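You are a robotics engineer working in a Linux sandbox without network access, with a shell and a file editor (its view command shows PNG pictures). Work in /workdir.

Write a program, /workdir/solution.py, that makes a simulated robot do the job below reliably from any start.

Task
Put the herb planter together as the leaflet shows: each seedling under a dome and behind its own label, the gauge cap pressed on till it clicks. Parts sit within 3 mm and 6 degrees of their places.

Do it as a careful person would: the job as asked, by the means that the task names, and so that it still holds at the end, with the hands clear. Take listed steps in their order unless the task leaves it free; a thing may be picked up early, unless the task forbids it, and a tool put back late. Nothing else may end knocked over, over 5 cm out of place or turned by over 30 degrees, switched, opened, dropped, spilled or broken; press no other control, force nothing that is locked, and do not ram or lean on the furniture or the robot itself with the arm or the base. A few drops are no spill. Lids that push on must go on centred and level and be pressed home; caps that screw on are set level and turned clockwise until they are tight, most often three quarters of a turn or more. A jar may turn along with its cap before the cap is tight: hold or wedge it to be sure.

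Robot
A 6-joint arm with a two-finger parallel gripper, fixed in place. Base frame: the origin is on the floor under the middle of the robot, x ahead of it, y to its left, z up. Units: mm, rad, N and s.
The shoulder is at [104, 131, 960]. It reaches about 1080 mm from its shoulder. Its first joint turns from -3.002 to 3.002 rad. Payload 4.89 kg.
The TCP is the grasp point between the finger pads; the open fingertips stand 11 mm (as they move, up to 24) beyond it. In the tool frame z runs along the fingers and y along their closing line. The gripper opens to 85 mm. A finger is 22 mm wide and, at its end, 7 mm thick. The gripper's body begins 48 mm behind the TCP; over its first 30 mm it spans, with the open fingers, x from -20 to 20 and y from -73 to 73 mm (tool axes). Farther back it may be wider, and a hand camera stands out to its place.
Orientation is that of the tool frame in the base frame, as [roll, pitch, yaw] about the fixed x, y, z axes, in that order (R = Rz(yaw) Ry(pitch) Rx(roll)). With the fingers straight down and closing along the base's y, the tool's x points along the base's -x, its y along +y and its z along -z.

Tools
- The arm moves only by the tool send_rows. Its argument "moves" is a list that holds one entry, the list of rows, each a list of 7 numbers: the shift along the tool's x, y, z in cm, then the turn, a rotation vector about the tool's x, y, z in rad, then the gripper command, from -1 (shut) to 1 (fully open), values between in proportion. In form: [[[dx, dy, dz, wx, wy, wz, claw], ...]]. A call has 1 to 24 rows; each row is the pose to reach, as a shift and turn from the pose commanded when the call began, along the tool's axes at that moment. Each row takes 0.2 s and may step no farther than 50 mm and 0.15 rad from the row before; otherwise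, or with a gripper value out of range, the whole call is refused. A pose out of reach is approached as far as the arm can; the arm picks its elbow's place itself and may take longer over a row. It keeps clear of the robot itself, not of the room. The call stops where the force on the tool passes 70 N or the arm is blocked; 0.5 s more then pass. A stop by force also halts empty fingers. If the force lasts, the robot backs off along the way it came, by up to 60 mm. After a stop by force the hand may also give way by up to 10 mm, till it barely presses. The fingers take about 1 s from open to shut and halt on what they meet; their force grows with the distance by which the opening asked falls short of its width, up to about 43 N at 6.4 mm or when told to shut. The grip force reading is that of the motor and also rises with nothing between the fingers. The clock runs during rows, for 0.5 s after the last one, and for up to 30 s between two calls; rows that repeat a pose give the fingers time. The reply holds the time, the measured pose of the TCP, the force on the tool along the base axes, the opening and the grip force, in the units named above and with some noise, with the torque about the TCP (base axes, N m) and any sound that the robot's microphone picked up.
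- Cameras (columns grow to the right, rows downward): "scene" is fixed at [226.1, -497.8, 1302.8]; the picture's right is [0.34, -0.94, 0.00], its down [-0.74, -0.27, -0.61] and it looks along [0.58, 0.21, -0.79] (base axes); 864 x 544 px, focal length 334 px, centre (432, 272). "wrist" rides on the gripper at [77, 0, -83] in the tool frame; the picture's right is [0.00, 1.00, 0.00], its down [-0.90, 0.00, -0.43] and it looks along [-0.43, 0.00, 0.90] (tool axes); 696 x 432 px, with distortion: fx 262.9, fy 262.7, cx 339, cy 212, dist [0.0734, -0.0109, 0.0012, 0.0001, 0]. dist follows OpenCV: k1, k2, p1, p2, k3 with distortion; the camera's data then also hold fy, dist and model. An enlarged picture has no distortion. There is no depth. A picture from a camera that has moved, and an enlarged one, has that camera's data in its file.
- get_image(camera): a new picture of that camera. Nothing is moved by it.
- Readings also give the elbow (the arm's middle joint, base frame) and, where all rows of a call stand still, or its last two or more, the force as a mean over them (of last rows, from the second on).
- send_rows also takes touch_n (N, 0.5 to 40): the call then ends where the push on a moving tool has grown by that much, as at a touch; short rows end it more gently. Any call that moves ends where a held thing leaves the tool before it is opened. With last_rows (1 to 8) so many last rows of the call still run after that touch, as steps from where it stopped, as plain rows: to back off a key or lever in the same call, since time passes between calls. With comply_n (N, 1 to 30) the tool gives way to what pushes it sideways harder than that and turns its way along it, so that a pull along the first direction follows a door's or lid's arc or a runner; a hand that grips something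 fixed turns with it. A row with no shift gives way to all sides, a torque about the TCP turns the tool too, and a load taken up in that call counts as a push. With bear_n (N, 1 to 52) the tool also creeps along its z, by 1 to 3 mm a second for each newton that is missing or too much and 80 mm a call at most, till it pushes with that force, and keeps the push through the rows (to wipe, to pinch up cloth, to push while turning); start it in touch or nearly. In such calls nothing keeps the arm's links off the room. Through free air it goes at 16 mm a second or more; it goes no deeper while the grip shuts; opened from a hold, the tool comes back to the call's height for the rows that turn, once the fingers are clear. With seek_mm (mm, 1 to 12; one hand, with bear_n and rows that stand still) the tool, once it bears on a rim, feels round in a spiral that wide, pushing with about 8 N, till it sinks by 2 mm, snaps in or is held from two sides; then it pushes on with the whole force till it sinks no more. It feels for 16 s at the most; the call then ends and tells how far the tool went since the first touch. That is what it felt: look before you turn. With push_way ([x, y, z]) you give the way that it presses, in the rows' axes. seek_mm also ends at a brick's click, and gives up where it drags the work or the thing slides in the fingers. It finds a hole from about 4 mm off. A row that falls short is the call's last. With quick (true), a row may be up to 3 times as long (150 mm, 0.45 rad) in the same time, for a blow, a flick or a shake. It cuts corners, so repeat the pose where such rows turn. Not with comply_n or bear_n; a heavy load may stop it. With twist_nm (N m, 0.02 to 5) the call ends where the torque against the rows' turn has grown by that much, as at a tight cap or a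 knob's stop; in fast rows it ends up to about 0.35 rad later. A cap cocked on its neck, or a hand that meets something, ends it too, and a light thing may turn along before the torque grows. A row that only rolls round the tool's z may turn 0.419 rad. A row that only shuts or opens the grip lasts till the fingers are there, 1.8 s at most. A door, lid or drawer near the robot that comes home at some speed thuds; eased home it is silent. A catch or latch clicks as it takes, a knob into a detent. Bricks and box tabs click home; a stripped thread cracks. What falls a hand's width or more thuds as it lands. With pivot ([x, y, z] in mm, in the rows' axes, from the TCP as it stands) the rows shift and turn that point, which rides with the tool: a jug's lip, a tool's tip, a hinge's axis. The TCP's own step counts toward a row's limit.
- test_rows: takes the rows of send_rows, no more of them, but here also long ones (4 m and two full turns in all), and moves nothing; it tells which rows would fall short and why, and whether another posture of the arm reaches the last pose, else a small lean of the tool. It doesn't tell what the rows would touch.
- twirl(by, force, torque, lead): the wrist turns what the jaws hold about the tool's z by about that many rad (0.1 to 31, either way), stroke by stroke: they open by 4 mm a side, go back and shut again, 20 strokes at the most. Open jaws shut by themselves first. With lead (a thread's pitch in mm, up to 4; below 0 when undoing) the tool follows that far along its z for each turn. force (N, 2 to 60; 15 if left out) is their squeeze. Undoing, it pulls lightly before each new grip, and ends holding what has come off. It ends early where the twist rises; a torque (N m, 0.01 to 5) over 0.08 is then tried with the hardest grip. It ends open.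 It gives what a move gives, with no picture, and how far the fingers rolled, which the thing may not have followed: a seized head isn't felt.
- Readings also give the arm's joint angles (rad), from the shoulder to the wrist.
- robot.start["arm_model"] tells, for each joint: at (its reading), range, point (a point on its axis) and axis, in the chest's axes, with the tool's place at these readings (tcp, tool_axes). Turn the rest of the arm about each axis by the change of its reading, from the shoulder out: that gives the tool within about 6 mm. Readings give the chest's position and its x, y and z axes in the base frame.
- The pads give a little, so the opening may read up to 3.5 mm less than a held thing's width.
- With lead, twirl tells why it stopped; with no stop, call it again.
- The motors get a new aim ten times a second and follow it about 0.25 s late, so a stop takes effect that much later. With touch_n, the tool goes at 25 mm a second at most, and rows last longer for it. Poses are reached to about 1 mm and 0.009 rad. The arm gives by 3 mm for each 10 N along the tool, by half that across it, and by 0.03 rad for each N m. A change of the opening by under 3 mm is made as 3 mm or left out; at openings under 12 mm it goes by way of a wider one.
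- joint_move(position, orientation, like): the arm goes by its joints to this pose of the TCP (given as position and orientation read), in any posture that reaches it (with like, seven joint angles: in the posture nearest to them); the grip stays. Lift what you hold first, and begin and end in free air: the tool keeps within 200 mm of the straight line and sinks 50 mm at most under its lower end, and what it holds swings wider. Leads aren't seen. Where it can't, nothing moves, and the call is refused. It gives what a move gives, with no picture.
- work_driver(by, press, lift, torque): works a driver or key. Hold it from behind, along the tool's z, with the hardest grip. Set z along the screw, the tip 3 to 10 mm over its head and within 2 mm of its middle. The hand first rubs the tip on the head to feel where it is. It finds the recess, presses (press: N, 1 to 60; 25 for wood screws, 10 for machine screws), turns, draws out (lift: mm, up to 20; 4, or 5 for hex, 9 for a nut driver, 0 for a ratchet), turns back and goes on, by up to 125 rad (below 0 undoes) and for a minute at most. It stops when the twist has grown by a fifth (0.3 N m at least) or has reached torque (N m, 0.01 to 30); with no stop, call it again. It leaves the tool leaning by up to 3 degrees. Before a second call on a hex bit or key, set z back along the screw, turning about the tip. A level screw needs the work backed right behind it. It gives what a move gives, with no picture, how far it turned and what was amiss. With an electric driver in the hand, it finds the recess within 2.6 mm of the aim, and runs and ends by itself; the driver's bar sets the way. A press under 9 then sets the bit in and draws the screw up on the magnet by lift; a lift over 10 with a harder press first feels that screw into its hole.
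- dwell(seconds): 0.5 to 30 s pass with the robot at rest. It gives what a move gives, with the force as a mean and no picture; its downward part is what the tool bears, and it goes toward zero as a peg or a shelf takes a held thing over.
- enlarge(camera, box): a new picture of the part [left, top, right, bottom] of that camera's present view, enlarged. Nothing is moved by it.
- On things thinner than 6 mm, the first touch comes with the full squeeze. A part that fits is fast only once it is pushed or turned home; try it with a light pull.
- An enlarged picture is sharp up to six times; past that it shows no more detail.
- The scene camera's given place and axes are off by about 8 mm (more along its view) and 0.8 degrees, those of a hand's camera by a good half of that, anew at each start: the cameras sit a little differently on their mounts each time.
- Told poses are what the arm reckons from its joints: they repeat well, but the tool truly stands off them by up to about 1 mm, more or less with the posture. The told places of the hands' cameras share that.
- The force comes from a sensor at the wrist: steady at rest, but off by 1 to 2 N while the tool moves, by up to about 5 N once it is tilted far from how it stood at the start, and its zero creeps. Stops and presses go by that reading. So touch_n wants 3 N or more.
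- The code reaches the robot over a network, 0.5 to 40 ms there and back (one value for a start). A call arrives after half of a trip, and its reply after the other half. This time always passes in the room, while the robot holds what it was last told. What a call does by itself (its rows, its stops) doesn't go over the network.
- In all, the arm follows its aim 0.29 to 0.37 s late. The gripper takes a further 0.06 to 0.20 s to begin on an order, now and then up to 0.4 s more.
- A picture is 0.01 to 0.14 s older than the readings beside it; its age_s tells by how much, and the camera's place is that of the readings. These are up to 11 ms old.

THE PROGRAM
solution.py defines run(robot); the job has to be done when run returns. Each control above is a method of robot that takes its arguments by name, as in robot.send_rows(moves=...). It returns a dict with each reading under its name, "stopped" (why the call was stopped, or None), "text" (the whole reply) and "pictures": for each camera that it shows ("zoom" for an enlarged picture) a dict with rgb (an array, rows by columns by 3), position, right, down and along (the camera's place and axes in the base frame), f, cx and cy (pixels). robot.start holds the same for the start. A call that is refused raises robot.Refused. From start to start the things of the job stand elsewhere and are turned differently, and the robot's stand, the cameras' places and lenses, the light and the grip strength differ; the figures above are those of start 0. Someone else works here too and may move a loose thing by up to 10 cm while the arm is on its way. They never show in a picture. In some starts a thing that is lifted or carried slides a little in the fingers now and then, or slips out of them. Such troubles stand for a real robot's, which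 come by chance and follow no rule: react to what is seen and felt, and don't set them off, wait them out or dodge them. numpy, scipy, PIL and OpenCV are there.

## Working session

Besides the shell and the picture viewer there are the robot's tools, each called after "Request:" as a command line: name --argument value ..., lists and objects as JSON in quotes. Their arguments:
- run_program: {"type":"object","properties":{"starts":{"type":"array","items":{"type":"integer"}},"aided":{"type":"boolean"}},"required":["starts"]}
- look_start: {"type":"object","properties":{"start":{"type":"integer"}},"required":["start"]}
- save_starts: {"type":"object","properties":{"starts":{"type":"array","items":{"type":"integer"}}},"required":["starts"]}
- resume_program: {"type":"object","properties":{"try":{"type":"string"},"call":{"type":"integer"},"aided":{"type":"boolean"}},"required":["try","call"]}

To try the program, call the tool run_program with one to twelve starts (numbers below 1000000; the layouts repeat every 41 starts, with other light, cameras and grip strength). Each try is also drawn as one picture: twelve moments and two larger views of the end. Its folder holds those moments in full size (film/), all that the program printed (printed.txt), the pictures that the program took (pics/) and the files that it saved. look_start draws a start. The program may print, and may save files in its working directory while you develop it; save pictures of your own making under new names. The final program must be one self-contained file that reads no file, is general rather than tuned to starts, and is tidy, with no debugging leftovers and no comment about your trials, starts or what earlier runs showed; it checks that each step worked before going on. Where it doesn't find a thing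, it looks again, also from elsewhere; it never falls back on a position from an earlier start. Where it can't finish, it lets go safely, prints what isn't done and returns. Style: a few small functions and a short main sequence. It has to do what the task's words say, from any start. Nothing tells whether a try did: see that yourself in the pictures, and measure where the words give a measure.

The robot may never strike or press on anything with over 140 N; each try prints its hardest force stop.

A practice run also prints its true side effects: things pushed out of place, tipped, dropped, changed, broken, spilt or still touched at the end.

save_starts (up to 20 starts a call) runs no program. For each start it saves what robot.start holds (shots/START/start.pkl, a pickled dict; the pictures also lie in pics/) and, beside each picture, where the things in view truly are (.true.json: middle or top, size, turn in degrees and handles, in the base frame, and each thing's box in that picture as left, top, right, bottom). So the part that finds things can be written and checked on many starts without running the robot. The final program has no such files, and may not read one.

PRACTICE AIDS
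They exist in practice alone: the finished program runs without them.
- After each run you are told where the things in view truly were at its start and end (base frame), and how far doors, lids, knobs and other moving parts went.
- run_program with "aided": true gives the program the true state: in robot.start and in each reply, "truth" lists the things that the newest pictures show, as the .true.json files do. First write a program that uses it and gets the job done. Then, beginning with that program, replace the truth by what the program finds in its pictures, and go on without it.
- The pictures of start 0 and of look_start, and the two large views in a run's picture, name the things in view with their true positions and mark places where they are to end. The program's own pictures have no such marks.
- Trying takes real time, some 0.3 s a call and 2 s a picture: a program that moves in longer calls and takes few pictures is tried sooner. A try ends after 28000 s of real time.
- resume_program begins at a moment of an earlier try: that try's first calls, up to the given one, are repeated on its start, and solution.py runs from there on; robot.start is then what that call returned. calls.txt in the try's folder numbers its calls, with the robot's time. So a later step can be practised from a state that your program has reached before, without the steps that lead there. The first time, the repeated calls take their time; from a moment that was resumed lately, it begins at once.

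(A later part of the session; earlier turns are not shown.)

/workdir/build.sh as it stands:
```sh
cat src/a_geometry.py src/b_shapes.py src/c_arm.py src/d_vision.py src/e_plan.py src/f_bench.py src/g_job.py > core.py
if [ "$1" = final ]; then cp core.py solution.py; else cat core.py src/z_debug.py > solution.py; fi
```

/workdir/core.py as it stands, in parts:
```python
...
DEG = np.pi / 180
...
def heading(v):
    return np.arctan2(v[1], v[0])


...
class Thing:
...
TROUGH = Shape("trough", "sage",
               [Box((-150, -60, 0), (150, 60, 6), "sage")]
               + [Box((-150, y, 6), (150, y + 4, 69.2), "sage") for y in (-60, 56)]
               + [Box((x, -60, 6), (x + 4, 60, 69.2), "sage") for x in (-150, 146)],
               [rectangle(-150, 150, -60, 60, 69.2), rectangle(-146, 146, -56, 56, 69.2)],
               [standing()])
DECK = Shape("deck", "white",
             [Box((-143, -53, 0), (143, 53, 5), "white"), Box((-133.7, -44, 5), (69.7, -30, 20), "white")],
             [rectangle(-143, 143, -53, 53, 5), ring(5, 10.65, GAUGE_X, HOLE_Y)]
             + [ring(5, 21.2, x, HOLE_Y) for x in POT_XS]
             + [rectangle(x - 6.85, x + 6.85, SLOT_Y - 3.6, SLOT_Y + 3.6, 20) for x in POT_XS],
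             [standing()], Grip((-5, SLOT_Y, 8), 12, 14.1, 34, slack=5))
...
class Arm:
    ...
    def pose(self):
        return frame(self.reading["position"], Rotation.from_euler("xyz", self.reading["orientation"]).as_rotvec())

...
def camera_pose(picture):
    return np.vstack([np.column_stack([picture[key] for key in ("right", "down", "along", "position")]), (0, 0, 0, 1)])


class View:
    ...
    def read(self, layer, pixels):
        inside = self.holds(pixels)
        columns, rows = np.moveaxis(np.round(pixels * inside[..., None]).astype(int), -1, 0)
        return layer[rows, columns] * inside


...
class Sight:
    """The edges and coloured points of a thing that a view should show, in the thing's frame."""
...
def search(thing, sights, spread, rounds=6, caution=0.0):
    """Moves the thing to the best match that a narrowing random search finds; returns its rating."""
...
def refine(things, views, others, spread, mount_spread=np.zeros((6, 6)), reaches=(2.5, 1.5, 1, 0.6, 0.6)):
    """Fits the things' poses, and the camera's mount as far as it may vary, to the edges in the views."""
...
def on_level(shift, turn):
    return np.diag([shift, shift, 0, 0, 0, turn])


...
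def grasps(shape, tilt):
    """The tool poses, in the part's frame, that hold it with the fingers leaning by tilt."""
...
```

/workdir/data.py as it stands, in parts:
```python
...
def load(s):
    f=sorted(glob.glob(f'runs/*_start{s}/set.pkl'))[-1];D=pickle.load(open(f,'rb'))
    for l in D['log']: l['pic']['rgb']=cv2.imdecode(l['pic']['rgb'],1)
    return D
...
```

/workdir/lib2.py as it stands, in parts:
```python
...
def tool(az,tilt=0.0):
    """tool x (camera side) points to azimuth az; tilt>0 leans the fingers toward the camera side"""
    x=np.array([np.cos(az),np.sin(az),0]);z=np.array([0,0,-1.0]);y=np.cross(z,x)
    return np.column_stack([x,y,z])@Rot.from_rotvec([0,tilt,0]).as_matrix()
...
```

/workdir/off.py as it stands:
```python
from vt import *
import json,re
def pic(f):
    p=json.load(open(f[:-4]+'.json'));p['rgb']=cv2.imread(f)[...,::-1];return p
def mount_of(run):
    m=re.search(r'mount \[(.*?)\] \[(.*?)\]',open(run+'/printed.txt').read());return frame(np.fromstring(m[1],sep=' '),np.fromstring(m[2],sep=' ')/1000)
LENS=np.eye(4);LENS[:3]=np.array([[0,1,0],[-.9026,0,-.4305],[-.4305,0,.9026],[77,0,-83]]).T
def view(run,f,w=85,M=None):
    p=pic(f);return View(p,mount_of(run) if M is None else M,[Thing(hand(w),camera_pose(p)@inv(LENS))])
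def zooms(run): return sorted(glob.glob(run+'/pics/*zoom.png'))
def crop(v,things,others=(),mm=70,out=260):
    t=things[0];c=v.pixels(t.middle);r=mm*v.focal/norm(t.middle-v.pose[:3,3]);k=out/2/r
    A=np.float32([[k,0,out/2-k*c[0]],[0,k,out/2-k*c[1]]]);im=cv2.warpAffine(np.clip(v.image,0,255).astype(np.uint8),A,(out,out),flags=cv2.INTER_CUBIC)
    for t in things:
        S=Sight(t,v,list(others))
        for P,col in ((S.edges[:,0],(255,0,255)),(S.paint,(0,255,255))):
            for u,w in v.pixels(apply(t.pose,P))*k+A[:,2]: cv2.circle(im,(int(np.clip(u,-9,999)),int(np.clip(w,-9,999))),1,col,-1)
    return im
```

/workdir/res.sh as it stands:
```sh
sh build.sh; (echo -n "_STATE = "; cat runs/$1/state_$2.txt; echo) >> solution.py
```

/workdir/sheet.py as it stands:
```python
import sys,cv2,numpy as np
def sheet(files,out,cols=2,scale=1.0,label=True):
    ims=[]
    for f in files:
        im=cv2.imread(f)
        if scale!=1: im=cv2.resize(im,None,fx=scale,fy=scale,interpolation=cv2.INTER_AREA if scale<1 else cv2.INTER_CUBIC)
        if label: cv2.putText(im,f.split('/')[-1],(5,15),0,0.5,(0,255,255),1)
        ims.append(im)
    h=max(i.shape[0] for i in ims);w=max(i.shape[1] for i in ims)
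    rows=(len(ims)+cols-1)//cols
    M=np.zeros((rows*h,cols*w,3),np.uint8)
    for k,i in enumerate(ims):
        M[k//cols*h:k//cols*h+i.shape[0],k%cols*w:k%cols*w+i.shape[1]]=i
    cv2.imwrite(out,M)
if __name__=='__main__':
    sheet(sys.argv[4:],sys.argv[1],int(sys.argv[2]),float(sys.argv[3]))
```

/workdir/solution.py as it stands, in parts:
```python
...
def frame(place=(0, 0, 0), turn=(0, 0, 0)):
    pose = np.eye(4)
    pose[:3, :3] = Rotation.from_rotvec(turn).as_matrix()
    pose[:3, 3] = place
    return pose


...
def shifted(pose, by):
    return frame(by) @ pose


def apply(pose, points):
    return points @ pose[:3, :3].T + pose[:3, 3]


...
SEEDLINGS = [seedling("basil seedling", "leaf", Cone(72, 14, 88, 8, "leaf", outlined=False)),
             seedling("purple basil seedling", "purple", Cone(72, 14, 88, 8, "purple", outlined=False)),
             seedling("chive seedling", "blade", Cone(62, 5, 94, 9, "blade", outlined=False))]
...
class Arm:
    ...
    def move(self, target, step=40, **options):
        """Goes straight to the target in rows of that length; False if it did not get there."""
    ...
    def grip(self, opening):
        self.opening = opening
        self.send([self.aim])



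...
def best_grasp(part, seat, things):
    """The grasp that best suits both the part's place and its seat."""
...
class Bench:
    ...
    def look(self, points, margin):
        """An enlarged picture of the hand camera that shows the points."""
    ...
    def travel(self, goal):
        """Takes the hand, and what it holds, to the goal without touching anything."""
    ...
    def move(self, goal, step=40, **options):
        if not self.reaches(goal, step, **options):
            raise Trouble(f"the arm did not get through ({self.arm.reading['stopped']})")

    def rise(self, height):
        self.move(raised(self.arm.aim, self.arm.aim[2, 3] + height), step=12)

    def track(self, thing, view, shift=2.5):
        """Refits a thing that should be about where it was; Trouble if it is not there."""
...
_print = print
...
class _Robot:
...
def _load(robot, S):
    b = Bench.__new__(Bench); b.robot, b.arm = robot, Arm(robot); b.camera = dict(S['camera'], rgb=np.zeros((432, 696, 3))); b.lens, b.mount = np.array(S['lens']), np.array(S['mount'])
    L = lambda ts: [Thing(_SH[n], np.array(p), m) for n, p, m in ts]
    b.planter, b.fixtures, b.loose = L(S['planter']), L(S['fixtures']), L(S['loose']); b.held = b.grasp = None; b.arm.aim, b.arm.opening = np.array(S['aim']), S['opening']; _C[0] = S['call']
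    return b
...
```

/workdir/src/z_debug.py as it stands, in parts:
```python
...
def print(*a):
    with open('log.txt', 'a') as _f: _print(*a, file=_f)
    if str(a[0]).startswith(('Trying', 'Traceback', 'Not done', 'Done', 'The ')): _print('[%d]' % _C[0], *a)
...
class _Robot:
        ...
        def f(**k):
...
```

```bash
cd /workdir; for s in 0 2 3 5 6; do echo == $s; grep -v '^  >' runs/023_start$s/log.txt | sed -n '/PICK basil seed/,$p' | grep -E 'hold|tilt [-0-9]+ roll|stop|TILTED|PICK' | cut -c1-150 | head -14; done; echo == 4; grep -v '^  >' runs/023_start4/log.txt | cut -c1-150 | awk '/stop: row.*touch/{n++; if(n>3 && n<33) next} {print}' | head -30
```

```text
== 0
PICK basil seedling call 113 t 199.9
   tilt -5 roll -0.03 w 29.7 f 3.3
   hold foot(tool) [-2.3  0.4  1.7] turn [-0.3 -1.2  0.1] m0.18 w 29.7 #23 FAIL ERR [ 1.1 -1.1] -2.0 tilt 0
      TILTED basil seedling [955.0, -109.0, 1052.0] 11 -163.0 [1002.0, 1101.0]
   hold foot(tool) [-0.8  0.5  2.4] turn [-0.2  0.3 -0.5] m0.19 w 29.7 #24 FAIL ERR [ 1.9 -0.6] -2.3 tilt 1
   hold foot(tool) [ 0.5  0.4 -0.2] turn [-0.1  0.4  0.3] m0.09 w 29.7 #25 FAIL ERR [ 0.9 -0.4] 0.8 tilt 1
      TILTED basil seedling [954.0, -108.0, 1051.0] 10 -158.0 [1002.0, 1101.0]
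   hold foot(tool) [ 0.7  0.5 -0.1] turn [-0.5  0.8 -0. ] m0.14 w 29.7 #26 FAIL ERR [ 0.4 -0.8] 1.3 tilt 1
   hold foot(tool) [ 4.2 -0.1  3.7] turn [0.1 2.9 0.6] m0.14 w 29.1 #27 FAIL ERR [0.3 0.1] 5.7 tilt 1
== 2
PICK basil seedling call 113 t 199.9
   tilt -15 roll -0.17 w 29.4 f 4.0
   hold foot(tool) [-2.6 -0.1 -0.2] turn [ 0.1 -1.7  0.2] m0.06 w 29.4 #23 FAIL ERR [ 0.9 -0.4] 1.8 tilt 1
      TILTED basil seedling [1023.0, -166.0, 1016.0] 18 -177.0 [967.0, 1066.0]
   hold foot(tool) [-1.8  0.  -0.4] turn [ 0.1 -1.   0. ] m0.11 w 29.4 #24 FAIL ERR [ 0.8 -0.3] 2.8 tilt 1
      [164] stop: row 7: the held thing left the tool; the [ 820.9 -240.5 1084.6] [-0.8, 0.0, 0.7] 27.6
      TILTED basil seedling [903.0, -327.0, 757.0] 89 -178.0 [733.0, 780.0]
PICK basil seedling call 190 t 329.1
PICK basil seedling call 215 t 389.2
== 3
PICK basil seedling call 113 t 196.6
   tilt 5 roll -0.22 w 29.7 f 4.5
   hold foot(tool) [-0.7  0.   0.3] turn [-0.2  0.4 -0.1] m0.45 w 29.7 #23  ERR [ 1.2 -1.9] 0.5 tilt 1
PICK purple basil seedling call 131 t 225.3
   tilt 5 roll 0.03 w 29.1 f 3.4
   hold foot(tool) [ 0.5 -0.   1.3] turn [0.1 1.7 0. ] m0.38 w 29.1 #28  ERR [ 1.3 -1.5] -0.3 tilt 0
PICK chive seedling call 149 t 254.5
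PICK chive seedling call 183 t 300.9
      [191] stop: row 1: the held thing left the tool; the [ 895.8 -144.4  823.9] [-0.3, -0.4, -0.4] 28.8
   TROUBLE the arm did not get through (stopped in row 1: the held thing left the tool; the commanded pose is now the measured one)
Trying again, as the arm did not get through (stopped in row 1: the held thing left the tool; the commanded pose is now the measured one).
      TILTED chive seedling [224.0, -520.0, 1056.0] 13 -162.0 [1003.0, 1109.0]
      TILTED chive seedling [408.0, -336.0, 1056.0] 13 -162.0 [1003.0, 1109.0]
      TILTED chive seedling [593.0, -153.0, 1056.0] 13 -162.0 [1003.0, 1108.0]
== 5
PICK basil seedling call 113 t 197.9
   tilt -15 roll -0.62 w 30.0 f 3.2
   hold foot(tool) [-0.5  0.3 -0.6] turn [-0.5  0.5  0.2] m0.19 w 30.0 #23 FAIL ERR [ 0.3 -0.1] 1.4 tilt 1
      TILTED basil seedling [1022.0, -102.0, 1017.0] 19 180.0 [967.0, 1067.0]
   hold foot(tool) [-1.3  0.  -2.1] turn [-0.   0.4 -0.3] m0.21 w 30.0 #24  ERR [0.4 0.1] 3.2 tilt 1
PICK purple basil seedling call 158 t 288.4
   tilt -10 roll 0.03 w 30.4 f 2.5
   hold foot(tool) [-0.4 -0.2 -1. ] turn [0.2 1.4 0.4] m0.10 w 30.4 #29 FAIL ERR [ 1.3 -0.1] 1.7 tilt 0
      TILTED purple basil seedling [1022.0, -101.0, 1018.0] 22 -138.0 [966.0, 1070.0]
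   hold foot(tool) [ 0.4 -0.4 -0.2] turn [0.1 1.7 0.1] m0.17 w 30.4 #30 FAIL ERR [ 0.3 -0.3] 0.6 tilt 1
   hold foot(tool) [ 0.4 -0.5 -2.9] turn [0.3 1.  0.3] m0.10 w 30.4 #31 FAIL ERR [ 0.5 -0.7] 3.5 tilt 1
   hold foot(tool) [ 2.5  0.2 -2.3] turn [-0.1  4.5  0.2] m0.00 w 30.4 #32 FAIL ERR [ 1.1 -0.3] 3.1 tilt 2
   hold foot(tool) [ 2.4  0.2 -2.6] turn [-0.1  4.7  0.2] m0.01 w 30.4 #33 FAIL ERR [ 1.7 -0.4] 3.8 tilt 2
== 6
PICK basil seedling call 113 t 201.5
   tilt 5 roll -0.20 w 29.7 f 3.9
   hold foot(tool) [-0.9  0.7 -0.5] turn [-0.8  1.7 -0.2] m0.41 w 29.7 #23  ERR [ 1.5 -1.4] 1.1 tilt 1
PICK purple basil seedling call 131 t 231.2
   tilt 5 roll 0.05 w 29.2 f 3.5
   hold foot(tool) [ 0.6 -0.7  2. ] turn [0.  1.2 0. ] m0.44 w 29.2 #28  ERR [ 0.6 -1. ] 1.9 tilt 0
PICK chive seedling call 149 t 260.0
      [156] stop: row 1: the held thing left the tool; the [ 904.7 -126.9  813.8] [-0.5, -0.5, 0.7] 28.3
PICK chive seedling call 183 t 308.7
PICK chive seedling call 217 t 384.1
      [224] stop: row 1: the held thing left the tool; the [ 905.3 -127.6  813.7] [-0.9, -0.5, 0.4] 28.3
PICK chive seedling call 251 t 460.3
      [258] stop: row 1: the held thing left the tool; the [ 905.  -127.7  814.1] [-0.4, -0.3, -0.2] 28.3
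PICK chive seedling call 285 t 536.2
== 4
survey 326s mount [-2.7  1.7 -8.7] [-15.4   5.2  -5.6]
PICK deck call 38 t 52.1
   track deck [ 529.3 -285.9  740. ] moved [ 0.4 -0.4  0. ] m0.78 #1  ERR [0.3 1.1] 0.0 tilt 0
   track deck [ 529.  -285.6  740. ] moved [-0.3  0.3  0. ] m0.76 #2  ERR [-0.   1.4] 0.0 tilt 0
   tilt 0 roll -1.50 w 14.0 f 25.1
  INSERT call 46
      TILTED planter deck [681.0, -440.0, 957.0] 30 -134.0 [922.0, 993.0]
   track trough [ 632.3 -390.5  740. ] moved [ 0.5 -0.3  0. ] m0.78 #3  
   hold foot(tool) [ 0.2  0.7 -0.5] turn [ 0.2 -0.1 -0.2] m0.70 w 14.0 #4  ERR [0.  1.5] 0.4 tilt 0
      [53] stop: row 11: touch as was asked; the commande [ 610.9 -361.6  836.4] [0.3, 0.2, -1.1] 14.0
      [56] stop: row 6: touch as was asked; the commanded [ 612.1 -361.2  837.9] [-1.1, 0.7, -0.2] 14.0
      [59] stop: row 5: touch as was asked; the commanded [ 612.2 -359.8  839. ] [-0.5, -0.3, -1.6] 14.0
   TROUBLE the deck does not go in
Trying again, as the deck does not go in.
      TILTED planter deck [440.0, -779.0, 1059.0] 12 136.0 [1018.0, 1100.0]
      TILTED planter deck [797.0, -416.0, 1057.0] 12 135.0 [1016.0, 1097.0]
      TILTED planter deck [940.0, -227.0, 1042.0] 19 134.0 [983.0, 1102.0]
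survey 136s mount [-2.7  1.7 -8.7] [-15.4   5.2  -5.6]
  INSERT call 127
      TILTED planter deck [741.0, -379.0, 958.0] 30 -135.0 [923.0, 994.0]
   track trough [ 693.  -329.7  740. ] moved [ 1.2 -0.7  0. ] m0.62 #5  
   hold foot(tool) [-0.2  0.1 -0.7] turn [ 0.2 -0.3 -0.3] m0.69 w 14.0 #6  ERR [-0.1  1.8] -0.3 tilt 0
      [178] stop: row 5: touch as was asked; the commanded [ 673.2 -305.7  840.8] [0.0, 0.3, 0.1] 14.0
      [181] stop: row 5: touch as was asked; the commanded [ 675.1 -302.9  840.8] [0.5, 0.4, 0.5] 14.0
   TROUBLE the deck does not go in
Trying again, as the deck does not go in.
      TILTED planter deck [254.0, -484.0, 1055.0] 10 136.0 [1021.0, 1089.0]
      TILTED planter deck [436.0, -299.0, 1056.0] 9 135.0 [1023.0, 1089.0]
      TILTED planter deck [619.0, -113.0, 1057.0] 9 135.0 [1024.0, 1090.0]
      TILTED planter deck [801.0, 72.0, 1058.0] 10 135.0 [1024.0, 1092.0]
```

```bash
cd /workdir && grep -v '^  >' runs/023_start4/log.txt | grep 'stop' | head -18 | cut -c7-12,50-120; python - <<'E'
import json
print([t for t in json.load(open('/workdir/shots/4/pics/000_scene.true.json'))['things'] if 'trough' in t['name']])
E
R=runs/023_start; python sheet.py tmp/a.png 4 0.55 ${R}0/d023* ${R}2/d023* ${R}5/d029* ${R}5/d033* ${R}4/d003* ${R}4/d004* ${R}4/d005* ${R}4/d006* $(ls ${R}6/d03[2468]*)
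```

```text
[53] scommande [ 610.9 -361.6  836.4] [0.3, 0.2, -1.1] 14.0
[56] sommanded [ 612.1 -361.2  837.9] [-1.1, 0.7, -0.2] 14.0
[59] sommanded [ 612.2 -359.8  839. ] [-0.5, -0.3, -1.6] 14.0
[62] sommanded [ 609.7 -359.8  837.9] [1.7, -0.7, -0.8] 14.0
[65] sommanded [ 608.7 -361.3  837.7] [-0.2, 0.2, -1.9] 14.0
[68] sommanded [ 609.5 -363.2  837.3] [-0.1, 0.4, -0.5] 14.0
[71] sommanded [ 610.8 -363.4  839.7] [-0.1, 0.7, -1.5] 14.0
[74] sommanded [ 615.4 -361.6  841. ] [0.3, -0.8, 0.3] 14.0
[77] sommanded [ 613.5 -358.7  840.2] [0.5, 0.3, -0.5] 14.0
[80] sommanded [ 612.7 -357.   838.1] [0.9, -0.4, -1.8] 14.0
[83] sommanded [ 608.9 -357.2  841.9] [-0.1, 0.1, -1.7] 14.0
[86] sommanded [ 606.5 -358.1  840.8] [0.8, 0.1, 0.9] 14.0
[89] sommanded [ 605.5 -361.6  841.1] [0.1, 0.7, -0.4] 14.0
[92] sommanded [ 606.1 -363.9  835. ] [0.3, -0.2, 0.2] 14.0
[95] sommanded [ 608.8 -365.9  840.5] [0.0, 0.7, -1.3] 14.0
[98] sommanded [ 612.4 -365.8  839.3] [0.2, -0.2, -0.6] 14.0
[101] commanded [ 614.3 -363.8  839.2] [-0.3, 0.1, 0.4] 14.0
[133] commanded [ 671.5 -301.   841.2] [0.3, -0.4, -1.1] 14.0
[]
```

View /workdir/tmp/a.png

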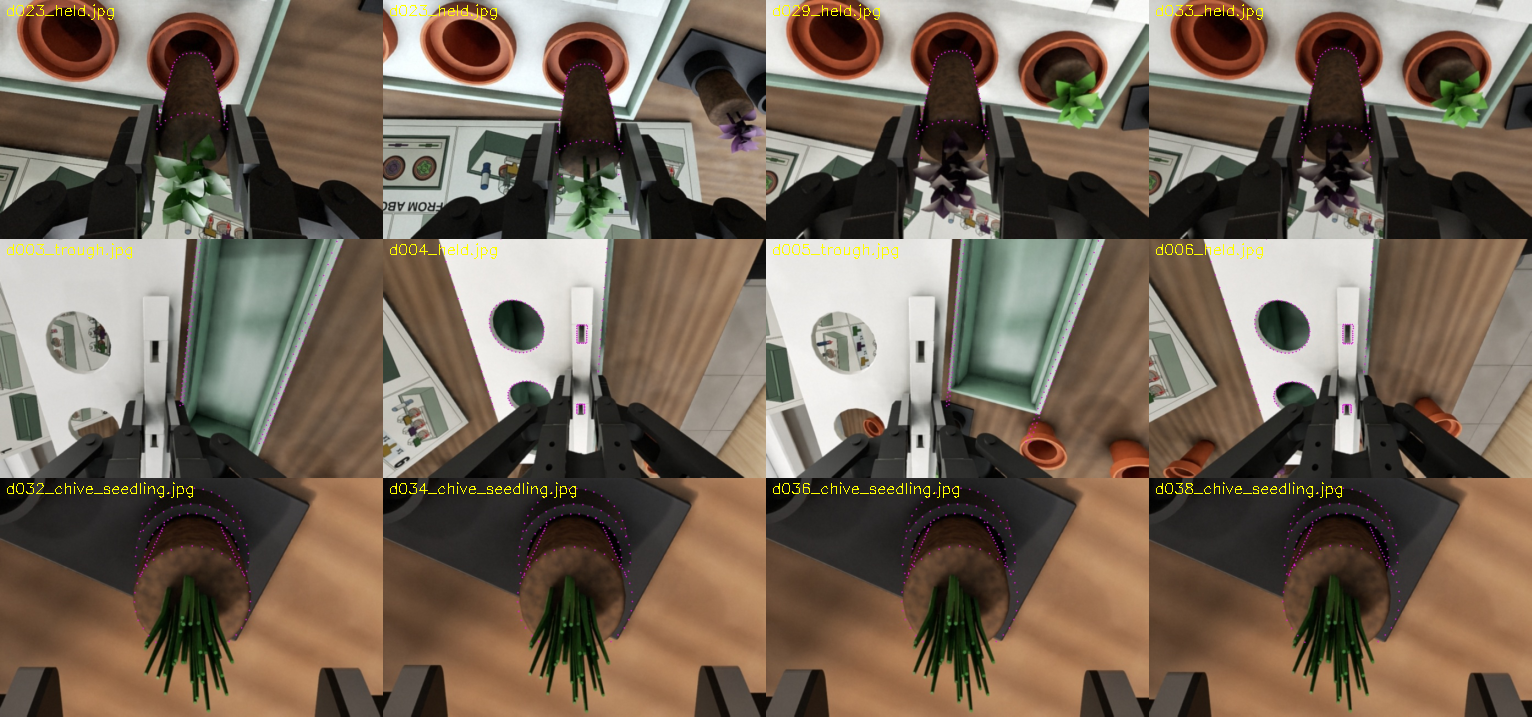

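View /workdir/runs/023_start4/film.png

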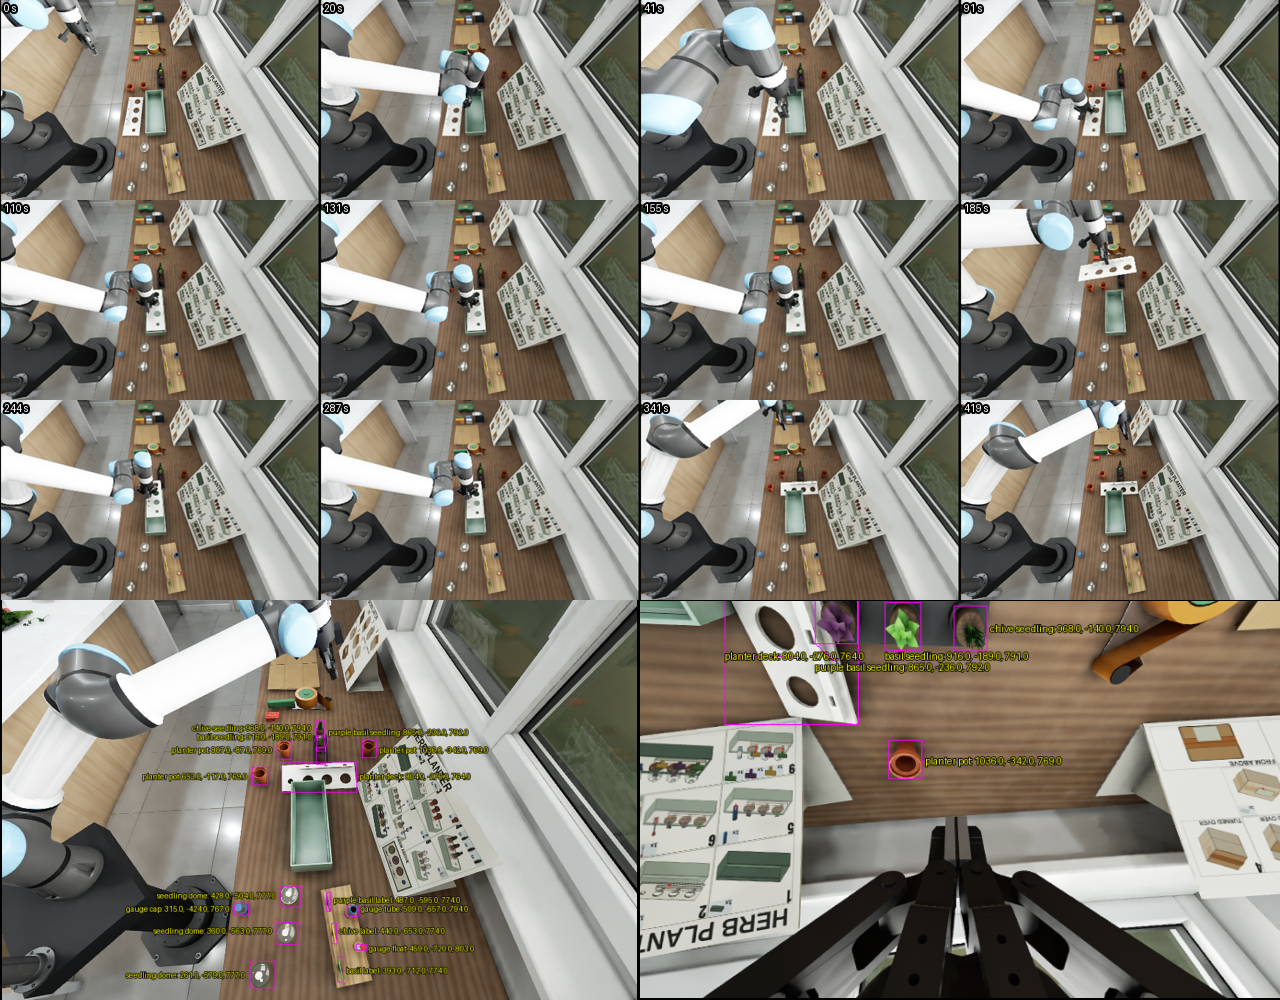

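```bash
cd /workdir && cat > t1.py <<'E'
from off import *
import ast
np.set_printoptions(precision=2,suppress=True,linewidth=200)
for s in (0,2,3,4,5,6):
    R=f'runs/023_start{s}';fs=sorted(glob.glob(R+'/state_*.txt'),key=lambda f:int(f.split('_')[-1][:-4]));S=ast.literal_eval(open(fs[0]).read());M=np.array(S['mount'])
    P=np.array(S['planter'][0][1]);L=open(R+'/log.txt').read()
    Z_=zooms(R);idx=[i for i,f in enumerate(Z_) if abs(abs((camera_pose(pic(f))@inv(LENS))[2,2])-.866)<.01 and i>17]
    i=idx[0];v=view(R,Z_[i],14,M);tool=v.blockers[0].pose
    g=[g for g in grasps(DECK,0) if (tool@inv(g))[:3,0]@P[:3,0]>0][0];v.blockers.append(Thing(DECK,tool@inv(g)))
    t=Thing(TROUGH,P);sp=on_level(1.5,1.5/TROUGH.size/2);search(t,[Sight(t,v,[])],sp,rounds=4,caution=.04);refine([t],[v],[],sp)
    print(s,'survey',P[:2,3],'%.2f'%(heading(P[:3,0])/DEG),'tilted view',t.pose[:2,3],'%.2f'%(heading(t.pose[:3,0])/DEG),re.search('hold.*',L)[0][:110],L.count('stop',L.index('INSERT'),L.index('PICK pot') if 'PICK pot' in L else None))
E
python t1.py; ls runs/023_start4/pics | sed -n '1,200p' | grep png | sed -n '21,26p'
```

```text
0 survey [ 597.66 -285.64] -134.89 tilted view [ 597.55 -285.54] -134.83 hold foot(tool) [ 0.5 -0.6 -0.4] turn [ 0.3 -0.6 -0.2] m0.72 w 14.1 #4  ERR [-0.5 -0.2] 1.4 tilt 0 1
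2 survey [ 737.98 -356.02] -135.04 tilted view [ 738.06 -356.12] -135.05 hold foot(tool) [0.9 0.5 0.3] turn [ 0.2 -0.   0.1] m0.77 w 13.9 #4  ERR [-0.1  0.7] 0.6 tilt 0 1
3 survey [ 633.37 -392.8 ] -135.10 tilted view [ 633.2  -392.36] -135.08 hold foot(tool) [ 0.4 -0.8  5.9] turn [ 0.  -0.4 -0.3] m0.71 w 14.1 #4  ERR [ 0.2 -1.3] 2.0 tilt 1 1
4 survey [ 631.89 -390.17] -134.44 tilted view [ 632.34 -390.51] -134.54 hold foot(tool) [ 0.2  0.7 -0.5] turn [ 0.2 -0.1 -0.2] m0.70 w 14.0 #4  ERR [0.  1.5] 0.4 tilt 0 35
5 survey [ 738.7  -286.55] -134.95 tilted view [ 738.44 -287.05] -134.98 hold foot(tool) [-0.4 -0.2 -1.2] turn [ 0.2 -0.1 -0.1] m0.78 w 14.1 #4  ERR [ 0.2 -0.3] 1.3 tilt 0 1
6 survey [ 598.03 -358.17] -135.28 tilted view [ 597.08 -357.56] -135.19 hold foot(tool) [ 0.9  0.2 -0.4] turn [-0.5  0.1  0.3] m0.74 w 14.0 #4  ERR [-0.5 -0.6] 0.6 tilt 0 1
045_zoom.png
048_zoom.png
050_zoom.png
059_zoom.png
061_zoom.png
125_zoom.png
```

```bash
cd /workdir && grep -h heard runs/023_start*/log.txt | head; grep -v '^  >' runs/023_start6/log.txt | sed -n '/PICK chive/,$p' | cut -c1-140 | head -14; sh res.sh 023_start6 149 && cat >> solution.py <<'E'
def run(robot):
    b=_load(_Robot(robot),_STATE);arm=b.arm
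    part=[t for t in b.loose if t.shape is SEEDLINGS[2]][0];g=best_grasp(part,b.planter[4].pose@frame((0,0,15)),b.things)
    arm.opening=50;b.travel(shifted(part.pose@g,70*Z));b.track(part,b.look(apply(part.pose,part.shape.skin),10));b.move(shifted(part.pose@g,60*Z));b.move(part.pose@g,step=6)
    _print([o for o in _T if 'chive seed' in o['name']])
    for ask in (36,32,28,25):
        arm.grip(ask);r0=arm.reading;r=robot.dwell(seconds=1);_print(ask,r0['gripper_width'],r0['finger_force'],r0['stopped'],r['gripper_width'],r['finger_force'],r['ft_force'])
    b.look(apply(part.pose,part.shape.skin),20);_print([o for o in _T if 'chive seed' in o['name']])
    b.rise(10);_print(arm.width,arm.reading['finger_force']);b.move(part.pose@g,step=5);arm.grip(50);b.rise(70)
    for ask in (32,28,25,20,15,8,0): arm.grip(50);arm.grip(ask);_print('empty',ask,arm.width,arm.reading['finger_force'])
E
```

```text
      [164] heard: thud
      [206] heard: thud
PICK chive seedling call 149 t 260.0
   track chive seedling [ 903.2 -126.3  745. ] moved [-0.9  0.5  0. ] m0.55 #31  ERR [ 0.1 -1.2] 0.0 tilt 0
   track chive seedling [ 903.  -126.6  745. ] moved [-0.2 -0.2  0. ] m0.49 #32  ERR [-0.  -1.5] 0.0 tilt 0
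      [156] stop: row 1: the held thing left the tool; the [ 904.7 -126.9  813.8] [-0.5, -0.5, 0.7] 28.3
   TROUBLE the fingers missed the chive seedling
Trying again, as the fingers missed the chive seedling.
survey 158s mount [ 0.4  0.3 -1.6] [ 4.5 -5.4  1.5]
PICK chive seedling call 183 t 308.7
   track chive seedling [ 903.4 -126.2  745. ] moved [-1.1  1.   0. ] m0.53 #33  ERR [ 0.3 -0.2] 0.0 tilt 0
   track chive seedling [ 903.2 -126.3  745. ] moved [-0.2 -0.1  0. ] m0.50 #34  ERR [ 0.1 -0.3] 0.0 tilt 0
   TROUBLE the fingers missed the chive seedling
Trying again, as the fingers missed the chive seedling.
survey 152s mount [ 0.4  0.3 -1.6] [ 4.5 -5.4  1.5]
PICK chive seedling call 217 t 384.1
```

Request:
resume_program --try "023_start6" --call 149 --aided true

```text
start 6: the program ran to its end; ended at 305 s after 32 calls; force stops 0; side effects: none; picture: runs/024_start6/film.png
truly, at the start (base frame, mm): planter deck middle [500.0, -240.0, 750.0], turned -130.0 degrees; planter pot middle [813.0, -38.0, 769.0], turned -160.0 degrees; basil seedling middle [852.0, -176.0, 791.0], turned -135.0 degrees; basil label middle [338.0, -686.0, 774.0], turned -135.0 degrees; seedling dome middle [454.0, -487.0, 777.0], turned -130.0 degrees; planter pot middle [679.0, -41.0, 769.0], turned 158.0 degrees; purple basil seedling middle [800.0, -226.0, 791.0], turned -135.0 degrees; purple basil label middle [445.0, -580.0, 774.0], turned -135.0 degrees; seedling dome middle [358.0, -552.0, 777.0], turned -159.0 degrees; planter pot middle [718.0, -134.0, 769.0], turned 155.0 degrees; chive seedling middle [903.0, -125.0, 794.0], turned -135.0 degrees; chive label middle [392.0, -633.0, 774.0], turned -135.0 degrees; seedling dome middle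 [198.0, -506.0, 777.0], turned -137.0 degrees; gauge tube middle [460.0, -645.0, 794.0], turned -135.0 degrees; gauge float middle [403.0, -701.0, 803.0], turned -135.0 degrees; gauge cap middle [389.0, -439.0, 752.0], turned 171.0 degrees
truly, at the end (base frame, mm): planter deck middle [597.0, -358.0, 808.0], turned -135.0 degrees; planter pot middle [578.0, -396.0, 786.0], turned 135.0 degrees; basil seedling middle [680.0, -293.0, 807.0], turned -160.0 degrees; basil label middle [338.0, -686.0, 774.0], turned -135.0 degrees; seedling dome middle [454.0, -487.0, 777.0], turned -130.0 degrees; planter pot middle [629.0, -344.0, 786.0], turned 92.0 degrees; purple basil seedling middle [629.0, -344.0, 807.0], turned -156.0 degrees; purple basil label middle [445.0, -580.0, 774.0], turned -135.0 degrees; seedling dome middle [358.0, -552.0, 777.0], turned -159.0 degrees; planter pot middle [680.0, -294.0, 786.0], turned 170.0 degrees; chive seedling middle [903.0, -126.0, 794.0], turned -136.0 degrees; chive label middle [392.0, -633.0, 774.0], turned -135.0 degrees; seedling dome middle [198.0, -506.0, 777.0], turned -137.0 degrees; gauge tube middle [460.0, -645.0, 794.0], turned -135.0 degrees; gauge float middle [403.0, -701.0, 803.0], turned -135.0 degrees; gauge cap middle [389.0, -439.0, 752.0], turned 171.0 degrees
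[{'name': 'chive seedling', 'centre': [903.0, -125.0, 794.0], 'size': [33.0, 33.0, 98.0], 'yaw': -135.0, 'tilt': 0, 'foot_top_z': [745.0, 843.0]}]
36 36.3 0.0 None 36.3 0.1 [-0.7, -0.5, 0.3]
32 32.4 0.0 None 32.4 0.1 [-0.7, -0.7, 0.1]
28 30.4 8.1 stopped in row 1: the held thing left the tool; the commanded pose is now the measured one 28.3 2.3 [-0.7, -0.7, 0.7]
25 26.9 4.4 None 26.9 4.3 [-0.9, -0.5, 0.8]
[{'name': 'chive seedling', 'centre': [903.0, -126.0, 794.0], 'size': [33.0, 33.0, 98.0], 'yaw': -136.0, 'tilt': 0, 'foot_top_z': [745.0, 843.0]}]
26.9 4.1
empty 32 32.4 0.0
empty 28 28.3 0.1
empty 25 25.3 0.1
empty 20 20.5 0.1
empty 15 15.2 0.0
empty 8 6.9 0.1
empty 0 0.0 33.1
```

```bash
cd /workdir && echo "def run(robot): print(robot.start['text'][:600])" > solution.py; sed -n '155,160p;188,194p' runs/023_start6/calls.txt | cut -c1-200
```

```text
155 270.7 s send_rows
156 272.8 s send_rows
157 274.1 s send_rows
158 277.8 s send_rows
159 282.5 s send_rows
160 283.6 s send_rows
188 342.9 s send_rows
189 347.0 s send_rows
190 348.3 s send_rows
191 349.7 s send_rows
192 353.2 s send_rows
193 357.9 s send_rows
194 359.0 s send_rows
```

Request:
resume_program --try "023_start6" --call 190

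```text
start 6: the program ran to its end; ended at 348 s after 0 calls; force stops 0; side effects: planter herb3 broken; planter herb3 is still touched; picture: runs/025_start6/film.png
truly, at the start (base frame, mm): planter deck middle [500.0, -240.0, 750.0], turned -130.0 degrees; planter pot middle [813.0, -38.0, 769.0], turned -160.0 degrees; basil seedling middle [852.0, -176.0, 791.0], turned -135.0 degrees; basil label middle [338.0, -686.0, 774.0], turned -135.0 degrees; seedling dome middle [454.0, -487.0, 777.0], turned -130.0 degrees; planter pot middle [679.0, -41.0, 769.0], turned 158.0 degrees; purple basil seedling middle [800.0, -226.0, 791.0], turned -135.0 degrees; purple basil label middle [445.0, -580.0, 774.0], turned -135.0 degrees; seedling dome middle [358.0, -552.0, 777.0], turned -159.0 degrees; planter pot middle [718.0, -134.0, 769.0], turned 155.0 degrees; chive seedling middle [903.0, -125.0, 794.0], turned -135.0 degrees; chive label middle [392.0, -633.0, 774.0], turned -135.0 degrees; seedling dome middle [198.0, -506.0, 777.0], turned -137.0 degrees; gauge tube middle [460.0, -645.0, 794.0], turned -135.0 degrees; gauge float middle [403.0, -701.0, 803.0], turned -135.0 degrees; gauge cap middle [389.0, -439.0, 752.0], turned 171.0 degrees
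truly, at the end (base frame, mm): planter deck middle [597.0, -358.0, 808.0], turned -135.0 degrees; planter pot middle [578.0, -396.0, 786.0], turned 135.0 degrees; basil seedling middle [680.0, -293.0, 807.0], turned -160.0 degrees; basil label middle [338.0, -686.0, 774.0], turned -135.0 degrees; seedling dome middle [454.0, -487.0, 777.0], turned -130.0 degrees; planter pot middle [629.0, -344.0, 786.0], turned 92.0 degrees; purple basil seedling middle [629.0, -344.0, 807.0], turned -156.0 degrees; purple basil label middle [445.0, -580.0, 774.0], turned -135.0 degrees; seedling dome middle [358.0, -552.0, 777.0], turned -159.0 degrees; planter pot middle [680.0, -294.0, 786.0], turned 170.0 degrees; chive seedling middle [902.0, -126.0, 794.0], turned -136.0 degrees; chive label middle [392.0, -633.0, 774.0], turned -135.0 degrees; seedling dome middle [198.0, -506.0, 777.0], turned -137.0 degrees; gauge tube middle [460.0, -645.0, 794.0], turned -135.0 degrees; gauge float middle [403.0, -701.0, 803.0], turned -135.0 degrees; gauge cap middle [389.0, -439.0, 752.0], turned 171.0 degrees
time_s: 348.3
position: [904.9, -127.4, 814.1]
orientation: [3.14, -0.086, 2.793]
ft_force: [-0.5, -0.5, 0.5]
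mean force: [-0.79, -0.35, 0.47]
torque: [0.05, -0.07, 0.01]
gripper_width: 28.3
finger_force: 1.3
joint angles: [-0.309, 1.115, 0.0, 0.668, 1.7, 1.566, 0.04]
elbow: [426.0, -108.9, 1147.0]
joints allow a turn about the tool's z of: [2.967, -2.967]
chest position: [0.1, -0.0, 959.9]
chest axes: [[1.0, 0.0, 0.0], [0.0, 1.0, 0.0], [0.0, 0.0, 1.0]]
```

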